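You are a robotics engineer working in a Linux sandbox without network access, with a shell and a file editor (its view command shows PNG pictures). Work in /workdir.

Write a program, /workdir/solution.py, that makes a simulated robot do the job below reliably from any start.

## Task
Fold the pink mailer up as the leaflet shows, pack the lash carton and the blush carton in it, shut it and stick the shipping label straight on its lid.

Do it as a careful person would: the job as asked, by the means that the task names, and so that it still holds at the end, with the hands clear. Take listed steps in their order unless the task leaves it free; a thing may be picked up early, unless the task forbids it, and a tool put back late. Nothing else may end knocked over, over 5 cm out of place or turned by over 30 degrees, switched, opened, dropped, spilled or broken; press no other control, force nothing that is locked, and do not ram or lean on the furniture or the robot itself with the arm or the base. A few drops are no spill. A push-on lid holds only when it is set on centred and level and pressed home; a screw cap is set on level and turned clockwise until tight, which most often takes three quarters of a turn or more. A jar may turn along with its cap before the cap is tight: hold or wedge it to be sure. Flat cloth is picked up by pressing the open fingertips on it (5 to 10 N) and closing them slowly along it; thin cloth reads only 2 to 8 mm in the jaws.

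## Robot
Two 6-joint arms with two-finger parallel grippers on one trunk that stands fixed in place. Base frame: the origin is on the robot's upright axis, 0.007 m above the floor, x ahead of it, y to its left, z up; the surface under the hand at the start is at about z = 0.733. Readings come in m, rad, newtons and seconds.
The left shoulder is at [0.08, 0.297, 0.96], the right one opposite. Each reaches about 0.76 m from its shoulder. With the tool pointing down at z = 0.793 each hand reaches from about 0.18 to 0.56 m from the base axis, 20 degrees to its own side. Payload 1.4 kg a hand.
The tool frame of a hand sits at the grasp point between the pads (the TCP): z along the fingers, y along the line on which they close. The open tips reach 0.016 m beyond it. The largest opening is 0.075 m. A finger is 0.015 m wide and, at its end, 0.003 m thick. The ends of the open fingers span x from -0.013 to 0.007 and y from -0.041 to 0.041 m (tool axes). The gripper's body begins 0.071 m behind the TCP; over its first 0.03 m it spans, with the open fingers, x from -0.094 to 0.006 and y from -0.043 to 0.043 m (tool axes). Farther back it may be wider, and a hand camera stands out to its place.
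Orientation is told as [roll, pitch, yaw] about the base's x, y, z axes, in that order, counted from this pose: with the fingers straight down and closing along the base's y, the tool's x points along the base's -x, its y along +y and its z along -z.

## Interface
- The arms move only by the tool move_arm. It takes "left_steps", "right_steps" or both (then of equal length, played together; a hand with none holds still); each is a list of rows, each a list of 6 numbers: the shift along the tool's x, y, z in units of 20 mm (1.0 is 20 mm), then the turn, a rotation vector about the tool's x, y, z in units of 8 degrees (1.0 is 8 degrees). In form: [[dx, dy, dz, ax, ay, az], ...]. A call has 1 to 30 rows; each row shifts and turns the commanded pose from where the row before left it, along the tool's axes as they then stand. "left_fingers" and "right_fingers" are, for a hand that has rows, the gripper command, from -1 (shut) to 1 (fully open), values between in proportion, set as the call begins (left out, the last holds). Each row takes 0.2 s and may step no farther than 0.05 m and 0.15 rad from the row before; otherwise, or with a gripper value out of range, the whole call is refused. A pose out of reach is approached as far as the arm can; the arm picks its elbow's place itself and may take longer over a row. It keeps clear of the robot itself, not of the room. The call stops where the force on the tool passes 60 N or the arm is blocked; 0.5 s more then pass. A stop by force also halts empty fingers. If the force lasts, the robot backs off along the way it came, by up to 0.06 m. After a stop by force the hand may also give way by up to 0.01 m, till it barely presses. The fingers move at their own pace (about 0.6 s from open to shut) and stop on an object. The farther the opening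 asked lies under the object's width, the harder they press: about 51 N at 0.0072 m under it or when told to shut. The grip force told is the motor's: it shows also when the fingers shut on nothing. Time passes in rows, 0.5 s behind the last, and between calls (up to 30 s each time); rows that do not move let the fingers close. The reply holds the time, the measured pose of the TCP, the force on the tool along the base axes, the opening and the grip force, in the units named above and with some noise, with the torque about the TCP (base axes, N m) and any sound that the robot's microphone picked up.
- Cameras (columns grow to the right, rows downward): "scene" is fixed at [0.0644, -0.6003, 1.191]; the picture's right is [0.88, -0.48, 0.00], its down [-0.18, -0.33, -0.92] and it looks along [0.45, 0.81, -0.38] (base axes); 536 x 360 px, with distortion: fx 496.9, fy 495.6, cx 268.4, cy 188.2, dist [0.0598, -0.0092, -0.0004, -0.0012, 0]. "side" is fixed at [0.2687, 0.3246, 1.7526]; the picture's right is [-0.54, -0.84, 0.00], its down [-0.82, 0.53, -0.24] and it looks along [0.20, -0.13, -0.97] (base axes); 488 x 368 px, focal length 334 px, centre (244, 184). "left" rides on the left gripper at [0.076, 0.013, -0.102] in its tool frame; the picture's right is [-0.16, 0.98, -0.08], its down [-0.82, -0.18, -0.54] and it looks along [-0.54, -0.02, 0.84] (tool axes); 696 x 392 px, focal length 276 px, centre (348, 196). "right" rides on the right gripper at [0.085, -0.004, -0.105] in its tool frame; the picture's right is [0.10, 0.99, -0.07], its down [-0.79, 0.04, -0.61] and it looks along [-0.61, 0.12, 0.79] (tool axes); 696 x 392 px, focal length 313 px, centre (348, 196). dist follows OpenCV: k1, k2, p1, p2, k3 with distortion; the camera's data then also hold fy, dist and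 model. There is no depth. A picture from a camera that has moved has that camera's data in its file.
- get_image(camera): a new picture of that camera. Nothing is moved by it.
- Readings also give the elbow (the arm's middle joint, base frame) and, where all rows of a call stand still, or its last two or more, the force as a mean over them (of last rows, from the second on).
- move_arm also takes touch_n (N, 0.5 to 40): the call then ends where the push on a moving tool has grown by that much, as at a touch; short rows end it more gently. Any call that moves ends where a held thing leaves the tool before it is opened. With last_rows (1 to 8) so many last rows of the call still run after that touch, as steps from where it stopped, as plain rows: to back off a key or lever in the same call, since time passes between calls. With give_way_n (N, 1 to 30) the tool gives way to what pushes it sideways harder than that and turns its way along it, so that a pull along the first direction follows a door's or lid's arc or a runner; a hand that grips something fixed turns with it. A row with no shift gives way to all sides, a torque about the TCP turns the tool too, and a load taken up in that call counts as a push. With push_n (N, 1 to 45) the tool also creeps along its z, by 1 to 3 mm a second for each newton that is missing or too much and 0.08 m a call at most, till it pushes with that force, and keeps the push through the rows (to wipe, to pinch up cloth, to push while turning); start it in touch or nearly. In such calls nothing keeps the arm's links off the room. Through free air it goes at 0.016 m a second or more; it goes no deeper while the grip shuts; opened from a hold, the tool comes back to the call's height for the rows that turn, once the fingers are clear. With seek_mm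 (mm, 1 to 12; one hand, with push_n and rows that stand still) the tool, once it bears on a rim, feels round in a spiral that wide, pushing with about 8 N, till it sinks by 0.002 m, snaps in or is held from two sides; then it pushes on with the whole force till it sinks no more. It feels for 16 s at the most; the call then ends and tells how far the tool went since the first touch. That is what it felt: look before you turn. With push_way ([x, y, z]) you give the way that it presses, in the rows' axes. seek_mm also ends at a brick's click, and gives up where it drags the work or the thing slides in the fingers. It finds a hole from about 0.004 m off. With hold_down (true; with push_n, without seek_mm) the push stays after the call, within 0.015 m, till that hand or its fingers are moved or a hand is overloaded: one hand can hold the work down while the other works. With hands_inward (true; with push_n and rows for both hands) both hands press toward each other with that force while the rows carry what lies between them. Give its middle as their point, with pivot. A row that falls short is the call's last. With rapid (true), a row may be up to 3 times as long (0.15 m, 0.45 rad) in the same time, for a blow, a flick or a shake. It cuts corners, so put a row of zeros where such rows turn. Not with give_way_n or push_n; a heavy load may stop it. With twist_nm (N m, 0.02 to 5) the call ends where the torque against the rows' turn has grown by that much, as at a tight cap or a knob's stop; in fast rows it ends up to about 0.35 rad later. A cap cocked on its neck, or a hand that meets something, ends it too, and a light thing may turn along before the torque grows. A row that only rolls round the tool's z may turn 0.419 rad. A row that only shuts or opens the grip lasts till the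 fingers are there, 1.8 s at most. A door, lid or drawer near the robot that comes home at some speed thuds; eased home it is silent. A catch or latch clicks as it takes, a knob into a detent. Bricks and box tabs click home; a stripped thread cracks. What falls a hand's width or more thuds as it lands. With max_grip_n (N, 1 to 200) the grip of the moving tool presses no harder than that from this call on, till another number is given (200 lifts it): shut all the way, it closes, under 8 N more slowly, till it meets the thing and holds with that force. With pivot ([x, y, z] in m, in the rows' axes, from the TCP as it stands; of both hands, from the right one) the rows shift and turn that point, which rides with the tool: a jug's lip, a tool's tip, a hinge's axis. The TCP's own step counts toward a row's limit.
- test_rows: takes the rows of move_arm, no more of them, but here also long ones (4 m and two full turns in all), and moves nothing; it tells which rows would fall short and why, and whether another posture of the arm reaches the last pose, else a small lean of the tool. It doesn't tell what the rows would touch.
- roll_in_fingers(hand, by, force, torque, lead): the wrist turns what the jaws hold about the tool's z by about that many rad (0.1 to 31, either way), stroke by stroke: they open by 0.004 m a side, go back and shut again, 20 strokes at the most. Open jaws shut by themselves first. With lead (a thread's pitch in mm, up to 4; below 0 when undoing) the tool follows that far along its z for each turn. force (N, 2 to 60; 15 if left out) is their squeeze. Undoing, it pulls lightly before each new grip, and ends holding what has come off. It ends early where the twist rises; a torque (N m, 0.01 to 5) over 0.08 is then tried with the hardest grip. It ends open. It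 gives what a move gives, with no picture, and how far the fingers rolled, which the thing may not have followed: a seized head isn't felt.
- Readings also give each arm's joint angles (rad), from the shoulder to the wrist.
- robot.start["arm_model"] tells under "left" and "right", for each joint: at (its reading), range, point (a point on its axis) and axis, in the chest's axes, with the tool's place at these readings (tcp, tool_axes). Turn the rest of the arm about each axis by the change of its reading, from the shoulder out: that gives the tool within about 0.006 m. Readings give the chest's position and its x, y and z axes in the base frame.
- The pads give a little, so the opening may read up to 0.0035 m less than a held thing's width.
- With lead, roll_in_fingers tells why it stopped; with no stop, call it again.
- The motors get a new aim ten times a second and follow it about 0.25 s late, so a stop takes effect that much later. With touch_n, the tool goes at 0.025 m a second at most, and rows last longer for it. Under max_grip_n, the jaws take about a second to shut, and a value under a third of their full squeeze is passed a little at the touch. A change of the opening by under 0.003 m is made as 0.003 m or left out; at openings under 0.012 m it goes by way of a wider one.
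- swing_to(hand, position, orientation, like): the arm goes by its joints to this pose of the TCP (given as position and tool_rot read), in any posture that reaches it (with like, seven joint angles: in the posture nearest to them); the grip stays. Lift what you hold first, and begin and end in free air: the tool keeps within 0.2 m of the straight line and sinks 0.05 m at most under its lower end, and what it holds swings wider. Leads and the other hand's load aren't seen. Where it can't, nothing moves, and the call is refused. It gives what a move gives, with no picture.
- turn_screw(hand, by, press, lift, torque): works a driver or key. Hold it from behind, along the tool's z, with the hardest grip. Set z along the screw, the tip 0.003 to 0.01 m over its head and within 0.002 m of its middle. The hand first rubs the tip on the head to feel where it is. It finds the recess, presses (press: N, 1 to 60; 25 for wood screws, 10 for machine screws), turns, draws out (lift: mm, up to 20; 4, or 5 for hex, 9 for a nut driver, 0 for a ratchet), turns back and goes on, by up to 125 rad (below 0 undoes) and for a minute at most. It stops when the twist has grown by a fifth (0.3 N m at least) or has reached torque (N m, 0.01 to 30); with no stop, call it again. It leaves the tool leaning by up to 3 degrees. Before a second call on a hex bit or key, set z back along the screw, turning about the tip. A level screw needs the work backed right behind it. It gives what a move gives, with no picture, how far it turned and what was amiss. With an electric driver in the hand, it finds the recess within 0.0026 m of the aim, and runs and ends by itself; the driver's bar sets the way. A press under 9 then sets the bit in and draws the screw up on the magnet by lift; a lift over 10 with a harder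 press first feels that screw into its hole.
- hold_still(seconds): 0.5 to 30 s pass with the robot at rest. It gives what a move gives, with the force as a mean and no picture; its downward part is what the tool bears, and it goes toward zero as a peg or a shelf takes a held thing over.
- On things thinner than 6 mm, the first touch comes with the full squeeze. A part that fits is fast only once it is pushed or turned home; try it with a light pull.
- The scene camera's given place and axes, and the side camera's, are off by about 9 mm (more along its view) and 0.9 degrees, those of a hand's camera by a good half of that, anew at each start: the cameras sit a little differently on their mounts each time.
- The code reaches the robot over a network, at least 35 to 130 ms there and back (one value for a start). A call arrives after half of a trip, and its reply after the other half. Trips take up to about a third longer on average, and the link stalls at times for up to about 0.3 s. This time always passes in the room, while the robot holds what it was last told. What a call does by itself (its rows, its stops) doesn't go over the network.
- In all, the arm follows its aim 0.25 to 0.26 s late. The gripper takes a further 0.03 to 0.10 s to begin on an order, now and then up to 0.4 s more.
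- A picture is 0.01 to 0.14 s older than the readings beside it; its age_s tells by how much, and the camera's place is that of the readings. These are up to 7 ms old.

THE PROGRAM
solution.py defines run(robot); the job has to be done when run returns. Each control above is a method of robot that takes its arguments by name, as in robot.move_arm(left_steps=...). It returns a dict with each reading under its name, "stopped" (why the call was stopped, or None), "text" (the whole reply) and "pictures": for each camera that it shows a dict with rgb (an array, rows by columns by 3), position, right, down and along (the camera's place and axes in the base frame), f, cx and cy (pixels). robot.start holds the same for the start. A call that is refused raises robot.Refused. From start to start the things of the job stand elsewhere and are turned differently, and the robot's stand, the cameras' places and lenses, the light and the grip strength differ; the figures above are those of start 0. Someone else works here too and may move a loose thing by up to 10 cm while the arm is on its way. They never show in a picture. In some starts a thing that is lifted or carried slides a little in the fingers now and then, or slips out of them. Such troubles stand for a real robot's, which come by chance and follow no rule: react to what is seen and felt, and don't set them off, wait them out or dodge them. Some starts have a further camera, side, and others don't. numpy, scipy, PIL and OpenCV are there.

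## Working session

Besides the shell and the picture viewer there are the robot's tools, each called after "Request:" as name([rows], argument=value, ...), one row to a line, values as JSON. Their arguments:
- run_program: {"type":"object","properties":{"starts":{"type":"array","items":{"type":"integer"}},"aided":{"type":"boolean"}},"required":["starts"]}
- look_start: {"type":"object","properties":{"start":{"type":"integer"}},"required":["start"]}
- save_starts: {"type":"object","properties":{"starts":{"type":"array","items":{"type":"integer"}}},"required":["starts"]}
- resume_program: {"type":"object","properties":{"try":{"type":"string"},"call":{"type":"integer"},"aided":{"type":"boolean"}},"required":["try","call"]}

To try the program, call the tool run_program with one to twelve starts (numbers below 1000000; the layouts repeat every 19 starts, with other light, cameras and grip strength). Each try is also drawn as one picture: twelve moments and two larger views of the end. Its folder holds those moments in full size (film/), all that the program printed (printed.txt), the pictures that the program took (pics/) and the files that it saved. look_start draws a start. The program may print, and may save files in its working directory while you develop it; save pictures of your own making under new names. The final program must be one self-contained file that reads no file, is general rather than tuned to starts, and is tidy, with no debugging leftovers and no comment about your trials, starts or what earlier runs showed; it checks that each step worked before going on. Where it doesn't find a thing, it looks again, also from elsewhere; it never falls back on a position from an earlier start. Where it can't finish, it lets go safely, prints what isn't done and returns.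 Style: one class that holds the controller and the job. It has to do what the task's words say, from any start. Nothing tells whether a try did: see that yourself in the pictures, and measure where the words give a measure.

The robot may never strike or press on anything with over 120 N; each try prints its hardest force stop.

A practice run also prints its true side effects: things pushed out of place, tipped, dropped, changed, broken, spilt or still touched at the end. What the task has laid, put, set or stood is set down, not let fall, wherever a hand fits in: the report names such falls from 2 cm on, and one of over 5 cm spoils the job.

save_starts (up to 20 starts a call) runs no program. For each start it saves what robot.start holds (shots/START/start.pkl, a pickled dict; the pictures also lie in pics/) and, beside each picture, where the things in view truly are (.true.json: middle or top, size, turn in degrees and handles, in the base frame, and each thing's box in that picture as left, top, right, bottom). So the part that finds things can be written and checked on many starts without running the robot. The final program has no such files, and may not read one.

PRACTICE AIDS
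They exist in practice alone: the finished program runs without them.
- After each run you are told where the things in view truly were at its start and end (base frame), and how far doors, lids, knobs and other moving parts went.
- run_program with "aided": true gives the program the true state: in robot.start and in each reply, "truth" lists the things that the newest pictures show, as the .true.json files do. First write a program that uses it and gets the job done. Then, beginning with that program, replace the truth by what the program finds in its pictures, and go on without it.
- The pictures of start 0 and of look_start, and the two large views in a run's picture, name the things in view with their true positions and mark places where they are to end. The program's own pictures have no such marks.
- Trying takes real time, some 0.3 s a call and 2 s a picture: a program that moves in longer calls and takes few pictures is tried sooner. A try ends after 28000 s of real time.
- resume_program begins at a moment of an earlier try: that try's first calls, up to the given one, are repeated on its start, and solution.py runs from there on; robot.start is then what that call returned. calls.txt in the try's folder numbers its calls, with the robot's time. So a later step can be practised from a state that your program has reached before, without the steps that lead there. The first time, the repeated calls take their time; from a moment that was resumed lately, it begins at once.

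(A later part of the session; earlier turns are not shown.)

```bash
cd /workdir && cat > sh.sh <<'EOF'
#!/bin/bash
# sh.sh run [maxlines]: log lines of the shut stage
awk '/== state [0-9]+ tuck/{f=1} /== state [0-9]+ shut/{f=0} f' /workdir/runs/$1/out.txt | grep -vE "\] seen|\[.stops so far: .*. *\]$" | sed -E "s/ F\[[^]]*\]//g; s/^\[([0-9]+) [0-9.]+\]/\1/; s/ (${H:-lbe|lfe|rbe|rfe|lo|ro|lt|rt|li|ri})=-?[0-9]+//g; s/\[ /[/g" | tr -s ' ' | cut -c1-${W:-190} | head -${2:-40}
EOF
chmod +x sh.sh; for s in 1007 1018 1024; do echo "=== $s"; ./sh.sh 135_start$s 21; done
```

```text
=== 1007
== state 505 tuck
506 over l[-1 3 2] w40.0 box[-3 1 0] 0 bw=90 llw=91 lwt=87 riw=89 rlw=85 row=90 rwt=90 tf=45
507 80 l[0 -4 3] w40.0 box[-3 1 0] 0 bw=91 fw=90 liw=92 llw=91 low=90 lwt=87 l=86 rlw=89 rwt=90 tf=44
508 off l[2 -3 -4] w40.0 box[0 2 0] 0 fw=90 liw=92 llw=91 lwt=87 l=46 riw=89 rlw=88 row=90 rwt=90 tf=44
517 behind l[-1 -1 -2] w59.7 r[0 0 0] w45.6 box[-1 0 0] 0 fw=90 liw=92 llw=91 low=90 lwt=87 l=46 riw=89 rlw=88 row=90 rwt=90 tf=44
518 bend 54.01495819120183 1.2 l[-1 -4 -1] w59.7 r[-2 0 -1] w45.6 box[-2 2 0] 0 fw=90 liw=92 llw=91 low=90 lwt=87 l=44 riw=89 rlw=88 row=90 rwt=90 tf=56
519 bend 78 2.3 l[-2 -3 1] w59.4 r[-2 0 -1] w45.6 box[-1 2 0] 0 fw=90 liw=92 llw=91 low=90 lwt=87 l=41 riw=89 rlw=88 row=90 rwt=90 tf=80
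520 bend 98 3.0 l[-1 0 3] w59.4 r[-1 1 -1] w45.6 box[-1 2 1] 0 tilt1 fw=90 liw=92 llw=91 low=90 lwt=87 l=37 riw=89 rlw=87 row=90 rwt=90 tf=99
521 bend 112 3.3 l[-2 8 3] w59.4 r[-1 1 -1] w45.6 box[-2 2 1] 0 tilt1 fw=90 liw=92 llw=91 low=90 lwt=87 l=36 riw=89 rlw=87 row=90 rwt=90 tf=116
522 bend 112 2.7 l[0 9 3] w59.4 r[-1 0 -1] w45.6 box[-2 1 1] -1 fw=90 liw=92 llw=91 low=90 lwt=87 l=42 riw=89 rlw=88 row=90 rwt=90 tf=118
523 bend 112 2.0 l[0 8 7] w59.7 r[-1 0 -1] w45.6 box[-2 2 0] -1 fw=90 liw=92 llw=91 low=90 lwt=87 l=49 riw=89 rlw=88 row=90 rwt=90 tf=114
524 hooked l[0 1 5] w59.7 r[0 1 -2] w45.6 box[-2 2 0] -1 fw=90 liw=92 llw=91 low=90 lwt=87 l=53 riw=89 rlw=88 row=90 rwt=90 tf=109
527 above l[0 1 5] w59.7 r[0 0 -1] w33.5 box[-1 3 0] -1 fw=90 liw=92 llw=91 low=90 lwt=87 l=53 riw=89 rlw=88 row=90 rwt=90 tf=108
531 inc l[0 0 4] w59.4 r[-1 17 21] w33.8 box[-1 3 0] -1 fw=89 liw=92 llw=91 low=90 lwt=87 l=61 riw=89 rlw=88 row=90 rwt=90 tf=106
532 out l[-12 -7 -11] w59.7 r[-2 -2 11] w33.8 box[-51 -20 60] 2 tilt37 fw=87 liw=92 llw=91 low=90 lwt=87 l=65 riw=89 rlw=88 row=90 rwt=90 tf=108
534 shut l[1 -1 1] w59.7 r[0 0 -3] w49.4 box[-93 -18 0] 9 fw=89 liw=92 llw=91 low=90 lwt=87 l=42 riw=89 rlw=88 row=90 rwt=90 tf=64
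TROUBLE shut:2138 the tuck flap did not stay in
556 behind l[1 0 0] w60.5 r[0 0 -1] w46.2 box[0 -1 0] -0 bw=89 fw=89 liw=92 llw=91 lwt=87 l=35 riw=89 rlw=86 row=90 rwt=90 tf=64
557 bend 74.57628612845201 1.2 l[-2 1 0] w60.2 r[-1 -2 -2] w46.2 box[-1 -1 1] -0 tilt1 bw=89 fw=89 liw=92 llw=91 lwt=87 l=31 riw=89 rlw=85 row=90 rwt=90 tf=79
558 bend 78 1.9 l[-2 4 -3] w60.2 r[0 -3 -3] w46.2 box[0 -1 0] -0 bw=89 fw=89 liw=92 llw=91 lwt=87 l=33 riw=89 rlw=85 row=90 rwt=90 tf=88
559 bend 98 2.1 l[-2 4 0] w60.2 r[0 -2 -2] w46.2 box[0 -1 0] -0 bw=89 fw=89 liw=92 llw=91 l=37 riw=89 rlw=87 row=90 rwt=90 tf=104
=== 1018
== state 481 tuck
482 over l[-3 2 2] w40.0 box[-4 -1 0] -0 bw=89 llw=91 lwt=88 l=-4 riw=93 rlw=87 row=90 rwt=86 tf=47 BENT{'l': 3}
483 80 l[-1 1 5] w39.9 box[-3 -0 0] -0 bw=91 fw=90 liw=91 llw=91 low=90 lwt=88 l=86 rlw=89 rwt=86 tf=42
484 off l[-1 -3 -6] w40.0 box[-1 1 0] -0 bw=91 fw=90 liw=91 llw=91 low=90 lwt=88 l=46 rlw=88 row=90 rwt=86 tf=42
493 behind l[0 1 0] w60.0 r[-1 1 1] w45.6 box[-3 -0 0] -0 bw=91 fw=90 liw=91 llw=91 low=90 lwt=88 l=46 riw=93 rlw=88 row=90 rwt=86 tf=42
494 bend 52.290351684943275 1.2 l[0 0 0] w60.0 r[-2 1 0] w45.6 box[-4 3 0] -0 bw=90 fw=90 liw=91 llw=91 low=90 lwt=88 l=43 riw=93 rlw=88 row=90 rwt=86 tf=57
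495 bend 78 2.0 l[0 0 2] w59.8 r[-3 3 0] w45.6 box[-4 4 0] -0 bw=90 fw=90 liw=91 llw=91 low=90 lwt=88 l=41 riw=93 rlw=88 row=90 rwt=86 tf=79
496 bend 98 2.5 l[0 -2 2] w59.7 r[-2 3 0] w45.5 box[-4 4 0] -0 bw=90 fw=90 liw=91 llw=91 low=90 lwt=88 l=38 riw=93 rlw=87 row=90 rwt=86 tf=96
497 bend 112 3.0 l[0 5 0] w59.8 r[-2 3 0] w45.6 box[-4 4 0] -0 bw=90 fw=90 liw=91 llw=91 low=90 lwt=88 l=39 riw=93 rlw=88 row=90 rwt=86 tf=114
498 bend 112 2.5 l[0 8 -1] w59.8 r[-2 2 0] w45.6 box[-4 4 0] -0 bw=90 fw=90 liw=91 llw=91 low=90 lwt=88 l=46 riw=93 rlw=88 row=90 rwt=86 tf=115
499 bend 112 1.9 l[2 7 4] w59.8 r[-2 2 0] w45.6 box[-4 4 0] -0 bw=90 fw=90 liw=91 llw=91 low=90 lwt=88 l=52 riw=93 rlw=88 row=90 rwt=86 tf=111
500 hooked l[5 5 6] w60.0 r[-1 3 -3] w45.6 box[-2 5 0] -0 bw=90 fw=90 liw=91 llw=91 low=90 lwt=88 l=52 riw=93 rlw=88 row=90 rwt=86 tf=109
502 above l[5 5 6] w60.0 r[0 0 -1] w33.5 box[-1 7 0] -2 bw=90 fw=90 liw=91 llw=91 low=90 lwt=88 l=52 riw=93 rlw=88 row=90 rwt=86 tf=107
506 inc l[4 4 6] w60.0 r[-1 18 18] w33.7 box[-1 7 0] -2 bw=88 fw=88 liw=91 llw=91 low=90 lwt=88 l=61 riw=93 rlw=88 row=90 rwt=86 tf=105
507 out l[-10 -5 -14] w60.0 r[-5 1 15] w33.7 box[-48 -20 50] 3 tilt31 bw=88 fw=87 liw=91 llw=91 lwt=88 l=65 riw=93 rlw=88 row=90 rwt=86 tf=106
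 ! 508 730.8 ['heard: thud']
509 shut l[3 2 1] w60.0 r[1 1 -2] w49.6 box[-98 -20 0] 12 bw=89 fw=89 liw=91 llw=91 lwt=88 l=43 riw=94 rlw=88 row=90 rwt=86 tf=62
TROUBLE locate:1123 <shut:2137 the mailer was lost from sight
TROUBLE command:535 <hook_tuck:1732 <shut:2135 the right hand can't reach [449. 98. 883.]
TROUBLE command:535 <hook_tuck:1732 <shut:2135 the right hand can't reach [477. 86. 882.]
TROUBLE command:535 <hook_tuck:1732 <shut:2135 the right hand can't reach [488. 33. 881.]
=== 1024
== state 499 tuck
500 over l[-2 -2 -3] w40.0 box[-2 -0 0] -0 bw=90 llw=84 lwt=87 riw=94 rlw=84 row=90 rwt=85 tf=44
501 80 l[0 2 7] w40.0 box[0 3 0] -0 bw=91 fw=90 liw=93 llw=89 low=90 lwt=87 l=83 rlw=89 rwt=85 tf=44
502 off l[-1 -4 -6] w40.0 box[1 2 0] 0 fw=90 liw=93 llw=88 low=90 lwt=87 l=43 riw=94 rlw=88 row=90 rwt=85 tf=44
510 behind l[0 0 -1] w59.8 r[1 0 0] w45.6 box[-2 -0 0] -0 bw=91 fw=90 liw=93 llw=88 low=90 lwt=87 l=43 riw=94 rlw=88 row=90 rwt=85 tf=44
511 bend 54.664161160492355 1.2 l[1 -3 2] w59.7 r[0 1 -2] w45.6 box[-2 1 0] 0 bw=90 fw=90 liw=93 llw=88 low=90 lwt=87 l=40 riw=94 rlw=88 row=90 rwt=85 tf=59
512 bend 78 2.2 l[-1 -3 2] w59.5 r[0 1 -2] w45.6 box[-2 1 0] 0 bw=90 fw=90 liw=93 llw=88 low=90 lwt=87 l=39 riw=94 rlw=88 row=90 rwt=85 tf=81
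513 bend 98 3.0 l[0 0 2] w59.5 r[1 1 -2] w45.6 box[-2 1 0] 0 bw=90 fw=90 liw=93 llw=87 low=90 lwt=87 l=36 riw=94 rlw=87 row=90 rwt=85 tf=102
514 bend 112 3.2 l[1 8 0] w59.5 r[1 1 -2] w45.6 box[-2 1 0] 0 bw=90 fw=90 liw=93 llw=87 low=90 lwt=87 l=37 riw=94 rlw=87 row=90 rwt=85 tf=121
515 bend 112 2.6 l[-1 9 0] w59.7 r[0 0 -2] w45.8 box[-2 -0 0] -1 bw=90 fw=90 liw=93 llw=88 low=90 lwt=87 l=44 riw=94 rlw=88 row=90 rwt=85 tf=121
516 bend 112 1.8 l[0 7 3] w59.7 r[0 0 -2] w45.6 box[-2 -0 0] -1 bw=90 fw=90 liw=93 llw=88 low=90 lwt=87 l=52 riw=95 rlw=88 row=90 rwt=85 tf=117
517 hooked l[3 1 3] w59.8 r[1 2 -2] w45.6 box[-2 3 0] 0 bw=90 fw=90 liw=93 llw=88 low=90 lwt=87 l=54 riw=95 rlw=88 row=90 rwt=85 tf=110
519 above l[3 1 3] w59.8 r[0 0 -1] w33.6 box[2 4 0] -4 bw=90 fw=89 liw=93 llw=88 low=90 lwt=87 l=53 riw=95 rlw=88 row=90 rwt=85 tf=108
523 inc l[2 0 2] w59.8 r[2 7 -5] w35.4 box[2 3 0] -3 bw=90 fw=88 liw=93 llw=89 low=90 lwt=87 l=76 riw=95 rlw=89 row=90 rwt=85 tf=113
524 out l[-7 -4 -12] w59.8 r[-1 -3 0] w34.2 box[-36 -14 42] 2 tilt26 bw=89 fw=87 liw=93 llw=89 lwt=87 l=76 riw=95 rlw=89 row=90 rwt=85 tf=104
526 shut l[3 1 0] w59.8 r[1 -1 -3] w49.6 box[-66 -7 0] -5 bw=90 fw=89 liw=93 llw=88 lwt=87 l=46 riw=95 rlw=88 row=90 rwt=85 tf=67
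TROUBLE shut:2138 the tuck flap did not stay in
548 behind l[0 0 0] w59.7 r[-1 1 0] w45.8 box[2 -1 0] -0 bw=90 fw=89 liw=93 llw=88 lwt=87 l=43 riw=95 rlw=88 row=90 rwt=85 tf=65
549 bend 76.18366264756861 1.2 l[0 -2 1] w59.5 r[-1 0 -1] w45.8 box[2 0 0] -1 bw=90 fw=89 liw=93 llw=88 lwt=87 l=41 riw=95 rlw=88 row=90 rwt=85 tf=79
550 bend 78 2.2 l[-1 4 0] w59.5 r[-1 0 -1] w45.9 box[1 0 0] -1 bw=90 fw=89 liw=93 llw=87 lwt=87 l=38 riw=95 rlw=87 row=90 rwt=85 tf=87
551 bend 98 2.4 l[1 6 3] w59.5 r[-1 1 -1] w45.9 box[2 0 0] -0 bw=90 fw=89 liw=93 llw=86 l=35 riw=95 rlw=87 row=90 rwt=85 tf=105
```

```bash
cd /workdir && grep -n "def status" -A32 dev/devlib.py | head -70
```

```text
42:def status(j,tag='',*hands):
43-    R=j.robot; s=f'[{R.n} {j.reading["time"]}] {tag}'
44-    for h in hands: s+=f' {h[0]}{(j.box[:3,:3].T@(j.tip(h)-j.goal[h][0])[:3,3]).round()+0} F{(j.box[:3,:3].T@np.array(j.reading[h+"_wrist_force"])).round()} w{j.opening(h):.1f}'
45-    if 'pink mailer' in R.fresh and j.box is not None:
46-        d=invert(j.box)@getattr(j,'gauge',BASE)@true_box(R.fresh); s+=f' box{d[:3,3].round()} {yaw_of(d)/DEG:.0f}'+(f' tilt{R.fresh["pink mailer"]["tilt"]}' if R.fresh["pink mailer"]["tilt"] else '')
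47-    s+=' '+' '.join(f"{short(n)}={t['now']:.0f}" for n,t in sorted(R.fresh.items()) if 'now' in t and abs(t['now'])>2.5)
48-    if BENT: s+=f' BENT{BENT}'; BENT.clear()
49-    if R.rep: s+=' | '+' '.join(f'{k}:{f:.0f}'.replace(' ','_') for k,f in R.rep.touch.items() if f>.3); R.rep.touch={}
50-    dprint(s.replace('.  ',' ').replace('. ',' ').replace('.]',']').replace('  ',' '))
51-def keep(j,tag):
52-    d={k:v for k,v in j.__dict__.items() if k not in('robot',)}; d['reading']={k:v for k,v in d['reading'].items() if k!='pictures'}
53-    if j.robot.rep: return j.robot.opt.get('nokeep') or pickle.dump((j.robot.rep.state(),d),open(f'/workdir/st/{tag}.pkl','wb'))
54-    pickle.dump((j.robot.n,tag,d),open(f'state_{j.robot.n}_{tag}.pkl','wb')); dprint('== state',j.robot.n,tag)
55-def make_job(robot):
56-    """fresh job, or the kept state that matches a resumed moment"""
57-    import glob
58-    R=Rec(robot)
59-    if robot.start.get('time',1)==0: j=MailerJob(R); R.job=j; return j,None
60-    st=robot.start; late=st['text'].startswith('taken')
61-    if late: st=robot.hold_still(seconds=.5)
62-    for f in sorted(glob.glob('/workdir/runs/*/state_*.pkl'),reverse=True):
63-        n,tag,d=pickle.load(open(f,'rb')); r=d['reading']
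64-        if f.split('/')[-2].split('_')[1]==os.getcwd().split('_')[-1] and abs(r['time']-st['time'])<.25+3*late and all(np.abs(np.array(r[k])-st[k]).max()<.003 for k in('left_position','right_position')):
65-            j=MailerJob.__new__(MailerJob); j.__dict__.update(d); upgrade(j); j.robot=R; j.reading=st; R.job=j; R.n=n; dprint('resumed',f); return j,tag
66-    raise Exception('no state '+str({k:v for k,v in st.items() if k in ('time','left_position','right_position')}))
67-def rpy(r,p,y): return Rotation.from_euler('xyz',[r,p,y],degrees=True).as_matrix()@DOWN
68-def run(robot):
69-    j,tag=make_job(robot)
70-    try: experiment(j,tag)
71-    except Exception: dprint(' <'.join(f'{f.name}:{f.lineno}' for f in traceback.extract_tb(sys.exc_info()[2])[:0:-1]),repr(sys.exc_info()[1])[:150])
72-    finally: j.robot.save()
73-def replay(run):
74-    """job (from the run's or its parent's kept state) and its views"""
```

```bash
cd /workdir && for d in runs/13[1235]_start*; do s=${d#runs/}; [ -f $d/out.txt ] && H='lbe|lfe|rbe|rfe|bw|liw|low|lwt|riw|row|rwt' ./sh.sh $s 19 | grep -E "^[0-9]+ (hooked|in[abcd]|out) " | sed -E "s/ w[0-9.]+//g; s/^[0-9]+ /${s/_start/:} /" | cut -c1-110; done | head -130
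```

```text
133:307 hooked l[1 2 2] r[0 -1 -2] box[0 -0 0] -0 fw=89 llw=91 l=53 rlw=91 tf=110
133:307 ina l[1 1 1] r[4 2 -3] box[0 1 0] -0 fw=88 llw=91 l=75 rlw=91 tf=113
133:307 out l[-2 1 -5] r[5 -3 -5] box[-2 -3 0] 0 fw=88 llw=91 l=80 rlw=91 tf=98
133:310 hooked l[1 2 1] r[-1 2 -1] box[3 3 0] -0 fw=90 llw=89 l=56 rlw=92 tf=111
133:310 ina l[1 1 0] r[0 13 8] box[3 4 0] -1 fw=88 llw=89 l=68 rlw=92 tf=113
133:310 out l[0 0 -4] r[3 -1 -3] box[1 -2 0] -1 fw=89 llw=89 l=79 rlw=92 tf=98
133:311 hooked l[4 2 4] r[-1 2 -4] box[-0 3 0] -1 fw=90 llw=88 l=52 rlw=88 tf=109
133:311 inc l[3 2 4] r[2 8 0] box[4 6 0] -4 fw=88 llw=89 l=74 rlw=89 tf=112
133:311 out l[0 0 -4] r[0 1 -1] box[-2 -2 0] -1 fw=89 llw=89 l=76 rlw=89 tf=100
133:332 hooked l[1 1 1] r[1 0 -3] box[-0 2 0] -2 fw=90 llw=88 l=53 rlw=88 tf=111
133:332 ina l[1 1 1] r[4 2 -2] box[0 3 0] -3 fw=88 llw=89 l=75 rlw=89 tf=114
133:332 out l[-2 1 -6] r[5 -2 -4] box[-2 -0 0] -2 fw=89 llw=89 l=79 rlw=89 tf=98
133:343 hooked l[2 0 2] r[0 3 -2] box[1 3 0] -0 fw=90 llw=89 l=55 rlw=88 tf=111
133:343 ina l[1 0 2] r[0 11 8] box[2 5 0] -3 fw=88 llw=89 l=68 rlw=88 tf=113
133:343 out l[-6 -5 -13] r[-8 -1 8] box[-9 -11 0] 1 fw=89 llw=89 l=71 rlw=89 tf=101
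133:347 hooked l[1 1 4] r[1 3 -1] box[-1 3 0] -1 fw=90 llw=88 l=53 rlw=88 tf=109
133:347 inc l[0 1 3] r[0 6 -4] box[2 5 0] -3 fw=88 llw=89 l=76 rlw=89 tf=112
133:347 out l[-2 0 -4] r[5 -6 -8] box[-3 -4 0] -1 fw=89 llw=89 l=82 rlw=89 tf=97
133:348 hooked l[2 1 4] r[-1 2 -2] box[4 3 0] -1 fw=90 llw=88 l=53 rlw=88 tf=110
133:348 inb l[1 1 3] r[1 13 7] box[5 5 0] -3 fw=88 llw=89 l=70 rlw=89 tf=112
133:348 out l[-2 0 -3] r[-2 5 4] box[2 -1 0] -1 fw=89 llw=89 l=72 rlw=89 tf=102
133:350 hooked l[0 0 3] r[0 0 -2] box[-4 1 0] -2 fw=90 llw=91 l=53 rlw=88 tf=110
133:350 ina l[-1 1 3] r[-1 10 9] box[-4 4 0] -4 fw=88 llw=91 l=67 rlw=88 tf=111
133:350 out l[-2 -1 -4] r[-2 1 3] box[-8 -5 0] 0 fw=89 llw=91 l=73 rlw=89 tf=101
133:353 hooked l[0 3 2] r[0 -1 -1] box[-1 1 0] -1 fw=90 llw=91 l=54 rlw=92 tf=111
133:353 ina l[0 2 1] r[0 10 6] box[-1 1 0] -1 fw=88 llw=91 l=67 rlw=92 tf=113
133:353 out l[-1 -1 -5] r[1 3 2] box[-2 -3 0] -1 fw=88 llw=91 l=74 rlw=92 tf=100
133:357 hooked l[1 1 0] r[2 2 -4] box[2 0 0] -1 fw=90 llw=92 l=55 rlw=88 tf=111
133:357 ina l[1 1 0] r[0 11 11] box[2 2 0] -2 fw=88 llw=92 l=67 rlw=88 tf=113
133:357 out l[-2 0 -2] r[0 -6 -2] box[-5 -9 0] 0 fw=89 llw=92 l=79 rlw=89 tf=99
133:358 hooked l[2 2 3] r[0 2 -3] box[-3 2 0] -1 fw=90 llw=91 l=55 rlw=88 tf=111
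133:358 ina l[0 2 2] r[-1 12 11] box[-3 5 0] -4 fw=88 llw=91 l=65 rlw=88 tf=110
133:358 out l[0 0 -4] r[7 -4 -6] box[-4 -2 0] -1 fw=89 llw=91 l=81 rlw=89 tf=97
133:359 hooked l[3 1 1] r[1 3 -3] box[1 4 0] -1 fw=89 llw=93 l=56 rlw=92 tf=111
133:359 inb l[1 0 -2] r[-1 5 4] box[5 2 0] -5 fw=88 llw=93 l=70 rlw=92 tf=114
133:359 out l[0 2 -2] r[2 -2 -1] box[4 -1 0] -4 fw=89 llw=93 l=76 rlw=92 tf=100
135:1007 hooked l[0 1 5] r[0 1 -2] box[-2 2 0] -1 fw=90 llw=91 l=53 rlw=88 tf=109
135:1007 inc l[0 0 4] r[-1 17 21] box[-1 3 0] -1 fw=89 llw=91 l=61 rlw=88 tf=106
135:1007 out l[-12 -7 -11] r[-2 -2 11] box[-51 -20 60] 2 tilt37 fw=87 llw=91 l=65 rlw=88 tf=108
135:1008 hooked l[0 -1 3] r[0 1 -6] box[2 1 0] -0 fw=90 llw=90 l=53 rlw=88 tf=110
135:1008 ina l[0 -2 3] r[-1 9 8] box[2 1 0] -1 fw=89 llw=90 l=69 rlw=88 tf=113
135:1008 out l[-2 -2 -3] r[-3 6 6] box[1 -2 0] -0 fw=89 llw=90 l=72 rlw=89 tf=101
135:1012 hooked l[0 0 0] r[1 2 -3] box[-3 5 0] -2 fw=89 llw=92 l=54 rlw=88 tf=110
135:1012 ina l[-1 0 -1] r[1 13 10] box[-2 6 0] -3 fw=88 llw=92 l=65 rlw=88 tf=111
135:1012 out l[-4 -1 -6] r[1 1 2] box[-8 -8 0] 3 fw=89 llw=92 l=73 rlw=89 tf=102
135:1013 hooked l[0 0 -1] r[-1 0 -4] box[3 0 0] -0 fw=90 llw=90 l=56 rlw=90 tf=113
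135:1013 ina l[0 -1 -2] r[1 10 5] box[3 0 0] -0 fw=89 llw=90 l=70 rlw=90 tf=115
135:1013 out l[0 0 -5] r[3 2 -1] box[2 -3 0] -0 fw=89 llw=90 l=77 rlw=90 tf=99
135:1014 hooked l[3 0 1] r[-1 1 -3] box[-2 1 0] -0 fw=90 llw=94 l=54 rlw=88 tf=111
135:1014 ina l[2 0 0] r[1 9 7] box[-1 1 0] -0 fw=89 llw=94 l=68 rlw=88 tf=114
135:1014 out l[-4 -6 -9] r[-6 -4 5] box[-15 -16 0] 3 fw=89 llw=94 l=72 rlw=89 tf=101
135:1015 hooked l[2 2 1] r[0 2 -1] box[-2 2 0] -1 fw=90 llw=88 l=55 rlw=91 tf=112
135:1015 ina l[1 3 0] r[-1 11 11] box[2 5 0] -5 fw=88 llw=88 l=65 rlw=91 tf=111
135:1015 out l[-1 0 -3] r[2 2 1] box[-2 -1 0] -1 fw=89 llw=89 l=75 rlw=91 tf=100
135:1018 hooked l[5 5 6] r[-1 3 -3] box[-2 5 0] -0 fw=90 llw=91 l=52 rlw=88 tf=109
135:1018 inc l[4 4 6] r[-1 18 18] box[-1 7 0] -2 fw=88 llw=91 l=61 rlw=88 tf=105
135:1018 out l[-10 -5 -14] r[-5 1 15] box[-48 -20 50] 3 tilt31 fw=87 llw=91 l=65 rlw=88 tf=106
135:1020 hooked l[3 -1 4] r[1 -1 -1] box[0 -1 0] -1 fw=90 llw=90 l=54 rlw=88 tf=110
135:1020 inb l[2 -2 3] r[3 -1 -8] box[0 -1 0] -1 fw=88 llw=90 l=81 rlw=89 tf=110
135:1020 out l[1 -2 0] r[1 -8 -4] box[-15 -10 16] -2 tilt9 fw=88 llw=90 l=82 rlw=89 tf=95
135:1022 hooked l[1 -1 2] r[0 1 -2] box[-0 1 0] -2 fw=90 llw=91 l=55 rlw=90 tf=111
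135:1022 ina l[0 -1 1] r[-1 10 10] box[-0 1 0] -2 fw=88 llw=91 l=67 rlw=90 tf=112
135:1022 out l[-1 -1 -2] r[3 0 -1] box[-1 -2 0] -2 fw=89 llw=91 l=77 rlw=90 tf=99
135:1023 hooked l[2 0 3] r[0 2 -2] box[0 1 0] -1 fw=90 llw=90 l=54 rlw=90 tf=111
135:1023 ina l[1 1 3] r[-1 13 14] box[1 5 0] -4 fw=87 llw=90 l=64 rlw=90 tf=108
135:1023 out l[0 1 -4] r[-2 -1 0] box[-3 -5 0] -1 fw=89 llw=90 l=76 rlw=90 tf=100
135:1024 hooked l[3 1 3] r[1 2 -2] box[-2 3 0] 0 fw=90 llw=88 l=54 rlw=88 tf=110
135:1024 inc l[2 0 2] r[2 7 -5] box[2 3 0] -3 fw=88 llw=89 l=76 rlw=89 tf=113
135:1024 out l[-7 -4 -12] r[-1 -3 0] box[-36 -14 42] 2 tilt26 fw=87 llw=89 l=76 rlw=89 tf=104
135:1026 hooked l[3 4 2] r[0 4 -1] box[-1 5 0] -0 fw=90 llw=90 l=55 rlw=88 tf=111
135:1026 inb l[1 2 0] r[6 -1 -7] box[2 6 0] -4 fw=87 llw=90 l=80 rlw=89 tf=112
135:1026 out l[-9 -8 -12] r[5 -11 -9] box[-41 -17 44] 2 tilt27 fw=88 llw=90 l=78 rlw=89 tf=104
```

```bash
cd /workdir && ls runs/135_start1007 | grep -v state | head -60 | tr '\n' ' '; grep -n "def snap" -A14 dev/devlib.py; cat mont.py | head -30
```

```text
calls.txt film film.png log.pkl out.txt pics printed.txt solution.py 33:def snap(j,*a,**k):
34-    if j.robot.rep: j.robot.rep.snap(*a,**k)
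35-def short(n): return ''.join(w[0] for w in n.split()[2:])
36-def true_box(T):
37-    m=T['pink mailer']; y=m['yaw']*DEG
38-    for n in('outer wall',):
39-        a,b=T.get('pink mailer right '+n),T.get('pink mailer left '+n)
40-        if a and b and 'pivot' in a: d=np.array(a['pivot'])-b['pivot']; y=np.arctan2(d[1],d[0])
41-    return level_pose(*(np.array(m['centre'])*1e3-[0,0,1.35]),y)
42-def status(j,tag='',*hands):
43-    R=j.robot; s=f'[{R.n} {j.reading["time"]}] {tag}'
44-    for h in hands: s+=f' {h[0]}{(j.box[:3,:3].T@(j.tip(h)-j.goal[h][0])[:3,3]).round()+0} F{(j.box[:3,:3].T@np.array(j.reading[h+"_wrist_force"])).round()} w{j.opening(h):.1f}'
45-    if 'pink mailer' in R.fresh and j.box is not None:
46-        d=invert(j.box)@getattr(j,'gauge',BASE)@true_box(R.fresh); s+=f' box{d[:3,3].round()} {yaw_of(d)/DEG:.0f}'+(f' tilt{R.fresh["pink mailer"]["tilt"]}' if R.fresh["pink mailer"]["tilt"] else '')
47-    s+=' '+' '.join(f"{short(n)}={t['now']:.0f}" for n,t in sorted(R.fresh.items()) if 'now' in t and abs(t['now'])>2.5)
"""mont.py out cols width run name... : montage of a run's pictures"""
import sys,cv2,numpy as np
out,cols,w,run=sys.argv[1],int(sys.argv[2]),int(sys.argv[3]),sys.argv[4]; I=[]
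for n in sys.argv[5:]:
    if '_start' in n: run=n; continue
    n,_,c=n.partition(':'); im=cv2.imread(f'runs/{run}/{n if "/" in n else "pics/"+n}.png')
    if c: a,b,cc,d=map(int,c.split(',')); im=im[b:d,a:cc]
    h=int(w*.6); s=min(w/im.shape[1],h/im.shape[0]); im=cv2.resize(im,None,fx=s,fy=s,interpolation=cv2.INTER_CUBIC); o=np.zeros((h,w,3),np.uint8); o[:im.shape[0],:im.shape[1]]=im[:h,:w]
    cv2.putText(o,n,(4,14),0,.5,(0,255,255),1); I.append(o)
while len(I)%cols: I.append(I[0]*0)
cv2.imwrite(out,np.vstack([np.hstack(I[i:i+cols]) for i in range(0,len(I),cols)]))
```

```bash
cd /workdir && cat s.sh m.sh b.sh; cat dev/e30.py; grep -n "opt\b\|opt\.\|opt\[" rep.py | cut -c1-260 | head -30; grep -n "def near" -A14 src/*.py | cut -d- -f3- ; grep -n "def slant" -A5 src/a_head.py
```

```text
#!/bin/bash
# s.sh common-opts : model sweep of the lid stage
cd /workdir; ./build.sh dev/e30.py
one(){ echo "$1: $(python3 rep.py tuck n=9 nokeep=1 fails=1 $1 $2 2>&1 | grep -E '\] (hooked|in.|out|held)|TROUBLE|GHOST' | sed -E 's/^\[[^]]*\] ([a-z]+).* l=(-?[0-9]+).*tf=([0-9]+)[^G]*/\1 \2,\3 /; s/held 92,87/OK/; s/^TROUBLE.*/BAD/' | cut -c1-26 | tr '\n' '|')"; }; export -f one
printf '%s\n' "muf=.35" "muf=.9 mut=.9" "mut=.2" "crease=1" "crease=1 muf=.9 mut=.7" "crease=.35 muf=.9" "noise=1 err=3 seed=1 muf=.8" "noise=1 err=3 seed=2 muf=.8" "noise=1 err=3 seed=3 muf=.8" "noise=1.5 err=4 seed=4 muf=.8" "noise=1.5 err=4 seed=5 muf=.8" "noise=1.5 err=4 seed=6 muf=.8" | xargs -P2 -I{} bash -c "one '{}' '$*'" | sed 's/noise=.* seed/s/; s/ muf=.8//'
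#!/bin/bash
cd /workdir; ./build.sh dev/e30.py && python3 rep.py "$@" | sed 's/[LR].tip>floor:[12].//; s/box. *-*0 -*0 -*0. -*0//' | cut -c1-400
#!/bin/bash
# b.sh K : dev build that runs K steps
cd /workdir; K=$1 ./build.sh dev/e30.py
CORNER={1:(257,559,4),2:(385,634,-12),3:(213,540,9),6:(375,487,-11),8:(197,513,14),12:(463,549,-15),17:(404,635,-11),18:(397,494,-10)}
def fake(j):
    rng=np.random.default_rng(int(j.robot.opt.get('seed',0))); nz=O('noise',0)
    def fc(self,n):
        F=true_pose(self,n+' carton'); F[2,3]=self.table; self.look_from(left=self.pointing('left',F[:3,3],95)); self.cartons[n]=F,np.array(self.robot.T[n+' carton']['size'][:2])*1e3; return self.cartons[n]
    def mc(self,view,n):
        F=true_pose(self,n+' carton'); F[2,3]=self.table+CARD; return F if self.in_tray(F) else None
    def fm(self,views,names,widely=False):
        self.look('scene'); self.box=gauge(self)@true_box(self.robot.T)@level_pose(*rng.normal(0,1.7*nz,2),0,rng.normal(0,1.3*nz)*DEG); self.box[2,3]=self.table; A=true_angles(self.robot.T)
        if max(abs(A[k]-self.angles[k]) for k in self.loose_creases() if k not in names or k=='tuck')>40: names=self.loose_creases()
        self.angles.update({k:A[k]+rng.normal(0,3*nz) for k in names})
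        for h in SIDE:
            if h+' inner' in names: self.angles[h+' top']=self.angles[h+' inner']=(A[h+' top']+A[h+' inner'])/2
        return 0.
    M=MailerJob; M.find_carton=fc; M.carton_in_tray=mc; M.fit_mailer=fm; M.evidence=lambda s,v:v; M.find_label=lambda s:s.look_from(right=s.pointing('right',s.label[:3,3],80))
    j.colours={}
    if j.corner is None:
        j.label=true_pose(j,'shipping label'); j.middle=np.clip(j.box[1,3],-100,100); x,y,a=CORNER.get(int(j.robot.opt.get('n',9)),(200,680,0)); j.corner=level_pose(x,y,j.table,a*DEG)
        for n in CARTONS: F=true_pose(j,n+' carton'); F[2,3]=j.table; j.cartons[n]=F,np.array(j.robot.T[n+' carton']['size'][:2])*1e3
        j.plan_places()
TAGS='cal placed walls rside lside packed wing1 tuck shut label'.split()
def experiment(j,tag):
    if j.robot.rep: fake(j); tag=tag or 'cal'
    todo=list(zip(TAGS,j.stages().items()))[:9 if j.robot.rep else 10]
    for t,(name,f) in todo[TAGS.index(tag)+1 if tag else 0:][:int(j.robot.opt.get('k',K))]:
        if not j.attempt(name,f): return dprint('FAILED',t)
        if 'pink mailer' in j.robot.T: gauge(j)
        keep(j,t)
    dprint('DONE',t)
LOWB=[]
167:    rep=Rep(**o); R=S.Rec(rep); j=S.MailerJob(R); R.job=j; R.rep=rep; R.opt=S.OPT=o

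        """A path point in the mailer's frame, given for the left hand and mirrored for the right.

        pad leads from place to the middle of the jaws; on is a panel's frame that carries it all along.
        """
        mirror = np.diag([SIDE[hand], 1, 1])
        flip = mirror @ on[:3, :3]
        rot = aimed(flip @ along, flip @ camera)
        shift = rot[:, 1] * np.sign(rot[:, 1] @ flip @ pad) * np.linalg.norm(pad)
        at = None if at is None else mirror @ at
        return spot(self.box, mirror @ carry(on, place) + shift, rot, mirror @ push, at)

    def panel(self, name, **angles):
        """A panel's frame in the mailer's, with some creases at other angles; wing stands for the left wing."""
        return folded({**self.angles, **angles, "left wing": angles.get("wing", 0)})[name]
191:def slant(lean, heading):
192-    """The direction that leans from straight down toward a heading, both in degrees."""
193-    return turn(2, heading * DEG) @ [np.sin(lean * DEG), 0, -np.cos(lean * DEG)]
194-
195-
196-def aimed(along, camera):
```

```bash
cd /workdir && sed -n 1,75p rep.py | cut -c1-330; time ./s.sh
```

```text
"""my own rough physics model of arms + blank.  python3 rep.py [state-to-load] [key=value ...]"""
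import sys,pickle,numpy as np,mujoco,cv2,importlib.util,traceback,json,glob,time,os
from scipy.spatial import ConvexHull
sp=importlib.util.spec_from_file_location('S',os.environ.get('SOL','/workdir/solution.py')); S=importlib.util.module_from_spec(sp); sp.loader.exec_module(S)
D=S.DEG; v=lambda a:' '.join('%.6g'%x for x in np.ravel(a))
def prism(c,z0,z1): c=np.array(c,float); return np.r_[np.c_[c,np.full(len(c),z0)],np.c_[c,np.full(len(c),z1)]]
def box(x0,x1,y0,y1,z0,z1): return prism([(x0,y0),(x1,y0),(x1,y1),(x0,y1)],z0,z1)
def rod(a,b,r,r2=None):
    a,b=np.array(a,float),np.array(b,float); R=S.aimed(b-a,(.3,.5,.8)); t=np.arange(8)*np.pi/4; c=np.c_[np.cos(t),np.sin(t)]@R[:,:2].T
    return np.r_[a+r*c,b+(r2 or r)*c]
SEC=[(16,-6,2),(-1,-14,5),(-21,-34,10.5),(-38,-58,18),(-56,-60,26)]
def finger(s): return [np.array([(x,s*y,z) for z,xb,t in SEC[i:i+2] for x in(xb,6.5) for y in(1,t)]) for i in range(4)]+[box(-95,-58,s*.5,s*12,-56,-42),np.array([(x,s*y,z) for z,xb,t in((15.5,-5.5,1.6),(-21,-20,7)) for x in(xb,6) for y in(0,t)])]
ARM={6:[('slider',box(-94,6,-43,43,-80,-57)),('wrist',rod((-44,0,-80),(-44,0,-195),31)),('cam',box(76,108,-16,16,-131,-99)),('stalk',rod((-14,0,-108),(78,0,-113),6))],
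     3:[('j5',rod((25,0,-74),(95,0,-74),33)),('j4',rod((0,-35,0),(0,35,0),31))],2:[('fore',rod((0,0,40),(225,0,60),42,33))],1:[('upper',rod((0,0,0),(0,0,264),35))]}
def parts(name):
    c=S.PANELS[name][3]
    if name=='floor':
        P=[box(-89,89,-56.5,56.5,0,2.7)]
        for s in(-1,1): P+=[box(s*94,s*98.2,-56.5,56.5,0,2.7)]
        return P
    P=[prism(c,0,2.7)]
    if 'inner' in name: s=np.sign(c[0][0]); P+=[box(s*229,s*232.6,y*19,y*39,0,2.7) for y in(-1,1)]
    return P
def layout(n):
    T={}
    for f in glob.glob(f'/workdir/shots/{n}/pics/*.true.json'):
        d=json.load(open(f))
        for t in (d if isinstance(d,list) else d['things']): T[t['name']]=t
    l=T['shipping label']; y=(l['yaw']+90)*D
    T['label feeder']=dict(centre=np.array(l['centre'])+[.04*np.cos(y),.04*np.sin(y),-.0375],size=[.12,.118,.075],yaw=l['yaw'])
    return T
def draw(polys,eye,at,size=(520,400),f=700):
    """polys: (vertices, colour, simplices)"""
    R=S.aimed(np.array(at,float)-eye,np.cross(np.array(at,float)-eye,(1e-3,0,1))); W,H=size; im=np.full((H,W,3),225,np.uint8); Z=np.zeros((H,W),np.float32); I=np.zeros((H,W),np.int16)
    for k,(V,col) in enumerate(polys):
        L=(V-eye)@R; hull=ConvexHull(L)
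        if L[:,2].min()<20: continue
        P=L[:,:2]/L[:,2:]*f+[W/2,H/2]
        for tri,e in zip(hull.simplices,hull.equations):
            if e[3]<=1e-6: continue
            p=P[tri]; x0,y0=np.maximum(p.min(0).astype(int)-1,0); x1,y1=np.minimum(p.max(0).astype(int)+2,[W,H])
            if x1<=x0 or y1<=y0: continue
            m=np.zeros((y1-y0,x1-x0),np.uint8); cv2.fillConvexPoly(m,np.int32((p-[x0,y0])*16),1,shift=4)
            yy,xx=np.ogrid[y0:y1,x0:x1]; z=np.minimum(-(e[0]*(xx-W/2)/f+e[1]*(yy-H/2)/f+e[2])/e[3],1/L[tri,2].min()); m=(m>0)&(z>Z[y0:y1,x0:x1])
            Z[y0:y1,x0:x1][m]=z[m]; I[y0:y1,x0:x1][m]=k+1; im[y0:y1,x0:x1][m]=np.array(col)*(.65+.35*(e[:3]@[-.4,-.6,-.69]))
    e=(I!=np.roll(I,1,0))|(I!=np.roll(I,1,1)); im[e]=im[e]*.55
    return im
def colour(n): return (200,130,90) if n.startswith('L.') else (90,170,110) if n.startswith('R.') else (120,120,120) if 'feeder' in n else (40,140,250) if 'carton' in n else (120,200,250) if 'ear' in n or 'wing' in n else (190,160,250)
VIEWS=dict(f=(0,-650,420),l=(-700,-60,260),r=(700,-60,260),b=(60,750,300),t=(0,-30,850),bl=(-450,450,450),fl=(-420,-480,400),F=(0,-750,60),L=(-750,0,60),R=(750,0,60),B=(0,750,60))
def views(polys,B,which,zoom=1,at=(0,20,60)): return np.hstack([draw(polys,S.carry(B,VIEWS[w]),S.carry(B,at),(440,360),750*zoom) for w in which.split()])
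class Rep:
    class Refused(Exception): pass
    def __init__(s,n=9,mu=.9,muf=.5,jf=1.2,mut=.32,muc=.45,crease=.65,seed=0,err=0.,x=None,y=None,yaw=None,**k):
        s.soft=k.get("soft",.1); T=s.T=layout(int(n)); m=T['pink mailer']; s.z=z=m['foot_top_z'][0]; meshes=[]; s.verts=[]; s.rng=np.random.default_rng(int(seed))
        if x is not None: m['centre']=[x/1e3,y/1e3,0]; m['yaw']=yaw
        if k.get('clear'):
            for i,nm in enumerate(('lash carton','blush carton','label feeder')[:4-int(k['clear'])]): T[nm]['centre']=[*[(.38,.54),(.5,.54),(1.2,0)][i],T[nm]['centre'][2]]; i<2 and T[nm].update(yaw=0)
        def g(name,V,cls,extra=''):
            meshes.append(f'<mesh name="m{len(meshes)}" vertex="{v(np.array(V)/1e3)}"/>'); s.verts.append((f'{name}#{len(meshes)}',np.array(V,float)))
            if name[1]=='.': extra='contype="2" conaffinity="5"' if name[0]=='L' else 'contype="4" conaffinity="3"'
            return f'<geom name="{name}#{len(meshes)}" type="mesh" mesh="m{len(meshes)-1}" class="{cls}" {extra}/>'
        def panel(name,origin):
            par,way,cr,c=S.PANELS[name]; h=np.array([way[0]*cr,way[1]*cr,1.35]) if par else np.zeros(3)
            head=f'<body name="{name}" pos="{v((h-origin)/1e3)}"><joint name="{name}" axis="{way[1]} {-way[0]} 0" range="-0.9 {k.get('tl',152)*D if name=='tuck' else 2.95 if 'wing' in name else 2.65 if name in ('front','back') or 'ear' in name else 2.443}" damping="0.004" armature="2e-5" frictionloss="0.004" solreflimit="0.004 1
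            return head+''.join(g(name,P-h,'card') for P in parts(name))+''.join(panel(k_,h) for k_ in S.PANELS if S.PANELS[k_][0]==name)+'</body>'
        W=panel('floor',0); act=''; eq=''
        for h,sg in S.SIDE.items():
            H=h[0].upper()+'.'; p=np.array([60,300*sg,960.])
            for i in range(6):
                W+=f'<body pos="{v(p/1e3)}" gravcomp="1"><inertial pos="{v(S.LINKS[i]/2e3)}" mass="{[.2,1.4,1,.45,.4,.7][i]}" diaginertia=".001 .001 .001"/><joint name="{h}{i}" axis="{v(np.eye(3)[S.AXES[i]])}" armature="{[.03,.002][i>2]}" damping="{[5.5,5.5,5,.75,.75,.6][i]}" frictionloss="{jf*[.25,.4,.3,.04,.04,.04][i]}"/>'+''.
                act+=f'<position joint="{h}{i}" kp="{S.STIFFNESS[i]/1e3/(1+S.GIVE[i])}"/>'
            W+=f'<body name="{h}" pos="{v(p/1e3)}" xyaxes="-1 0 0 0 1 0">'+''.join(g(H+a,V,'arm') for a,V in ARM[6])
            for q in(-1,1):
                W+=f'<body name="{h}f{q}" gravcomp="1"><inertial pos="0 0 -.03" mass=".07" diaginertia="3e-5 3e-5 3e-5"/><joint name="{h}f{q}" type="slide" axis="0 {q} 0" range="0 .0375" damping="300" armature="1" solreflimit="0.004 1"/>'+''.join(g(H+['tip','fing','fin','fin','fin','pad'][i],V,['arm','pad'][i==5]) for i,V in enu
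                act+=f'<position joint="{h}f{q}" kp="14000" forcerange="-51 51"/>'
muf=.9 mut=.9: hooked 54,109 |ina 71,113 |out 82,97 |OK |
muf=.35: hooked 49,106 |ina 79,112 |out 84,95 |OK |
mut=.2: hooked 51,107 |ina 79,113 |out 84,95 |OK |
crease=1: hooked 49,105 |ina 67,112 |out 77,99 |OK |
crease=1 muf=.9 mut=.7: hooked 53,108 |inb 63,110 |out 71,102 |OK |
crease=.35 muf=.9: hooked 55,110 |ina 77,113 |out 87,92 |OK |
s=1: hooked 56,108 |ina 76,112 |out 80,97 |OK |
s=2: hooked 58,108 |ina 76,110 |out 85,94 |OK |
s=3: hooked 52,106 |ina 75,112 |out 82,96 |OK |
s=4: hooked 54,112 |ina 72,116 |out 80,98 GHOST:3 R.pad>tu|OK |
s=5: hooked 52,109 |ina 76,114 |out 84,95 |OK |
s=6: hooked 51,103 |ina 78,107 |out 87,92 |OK |
real	0m34.011s
user	1m5.655s
sys	0m0.712s
```

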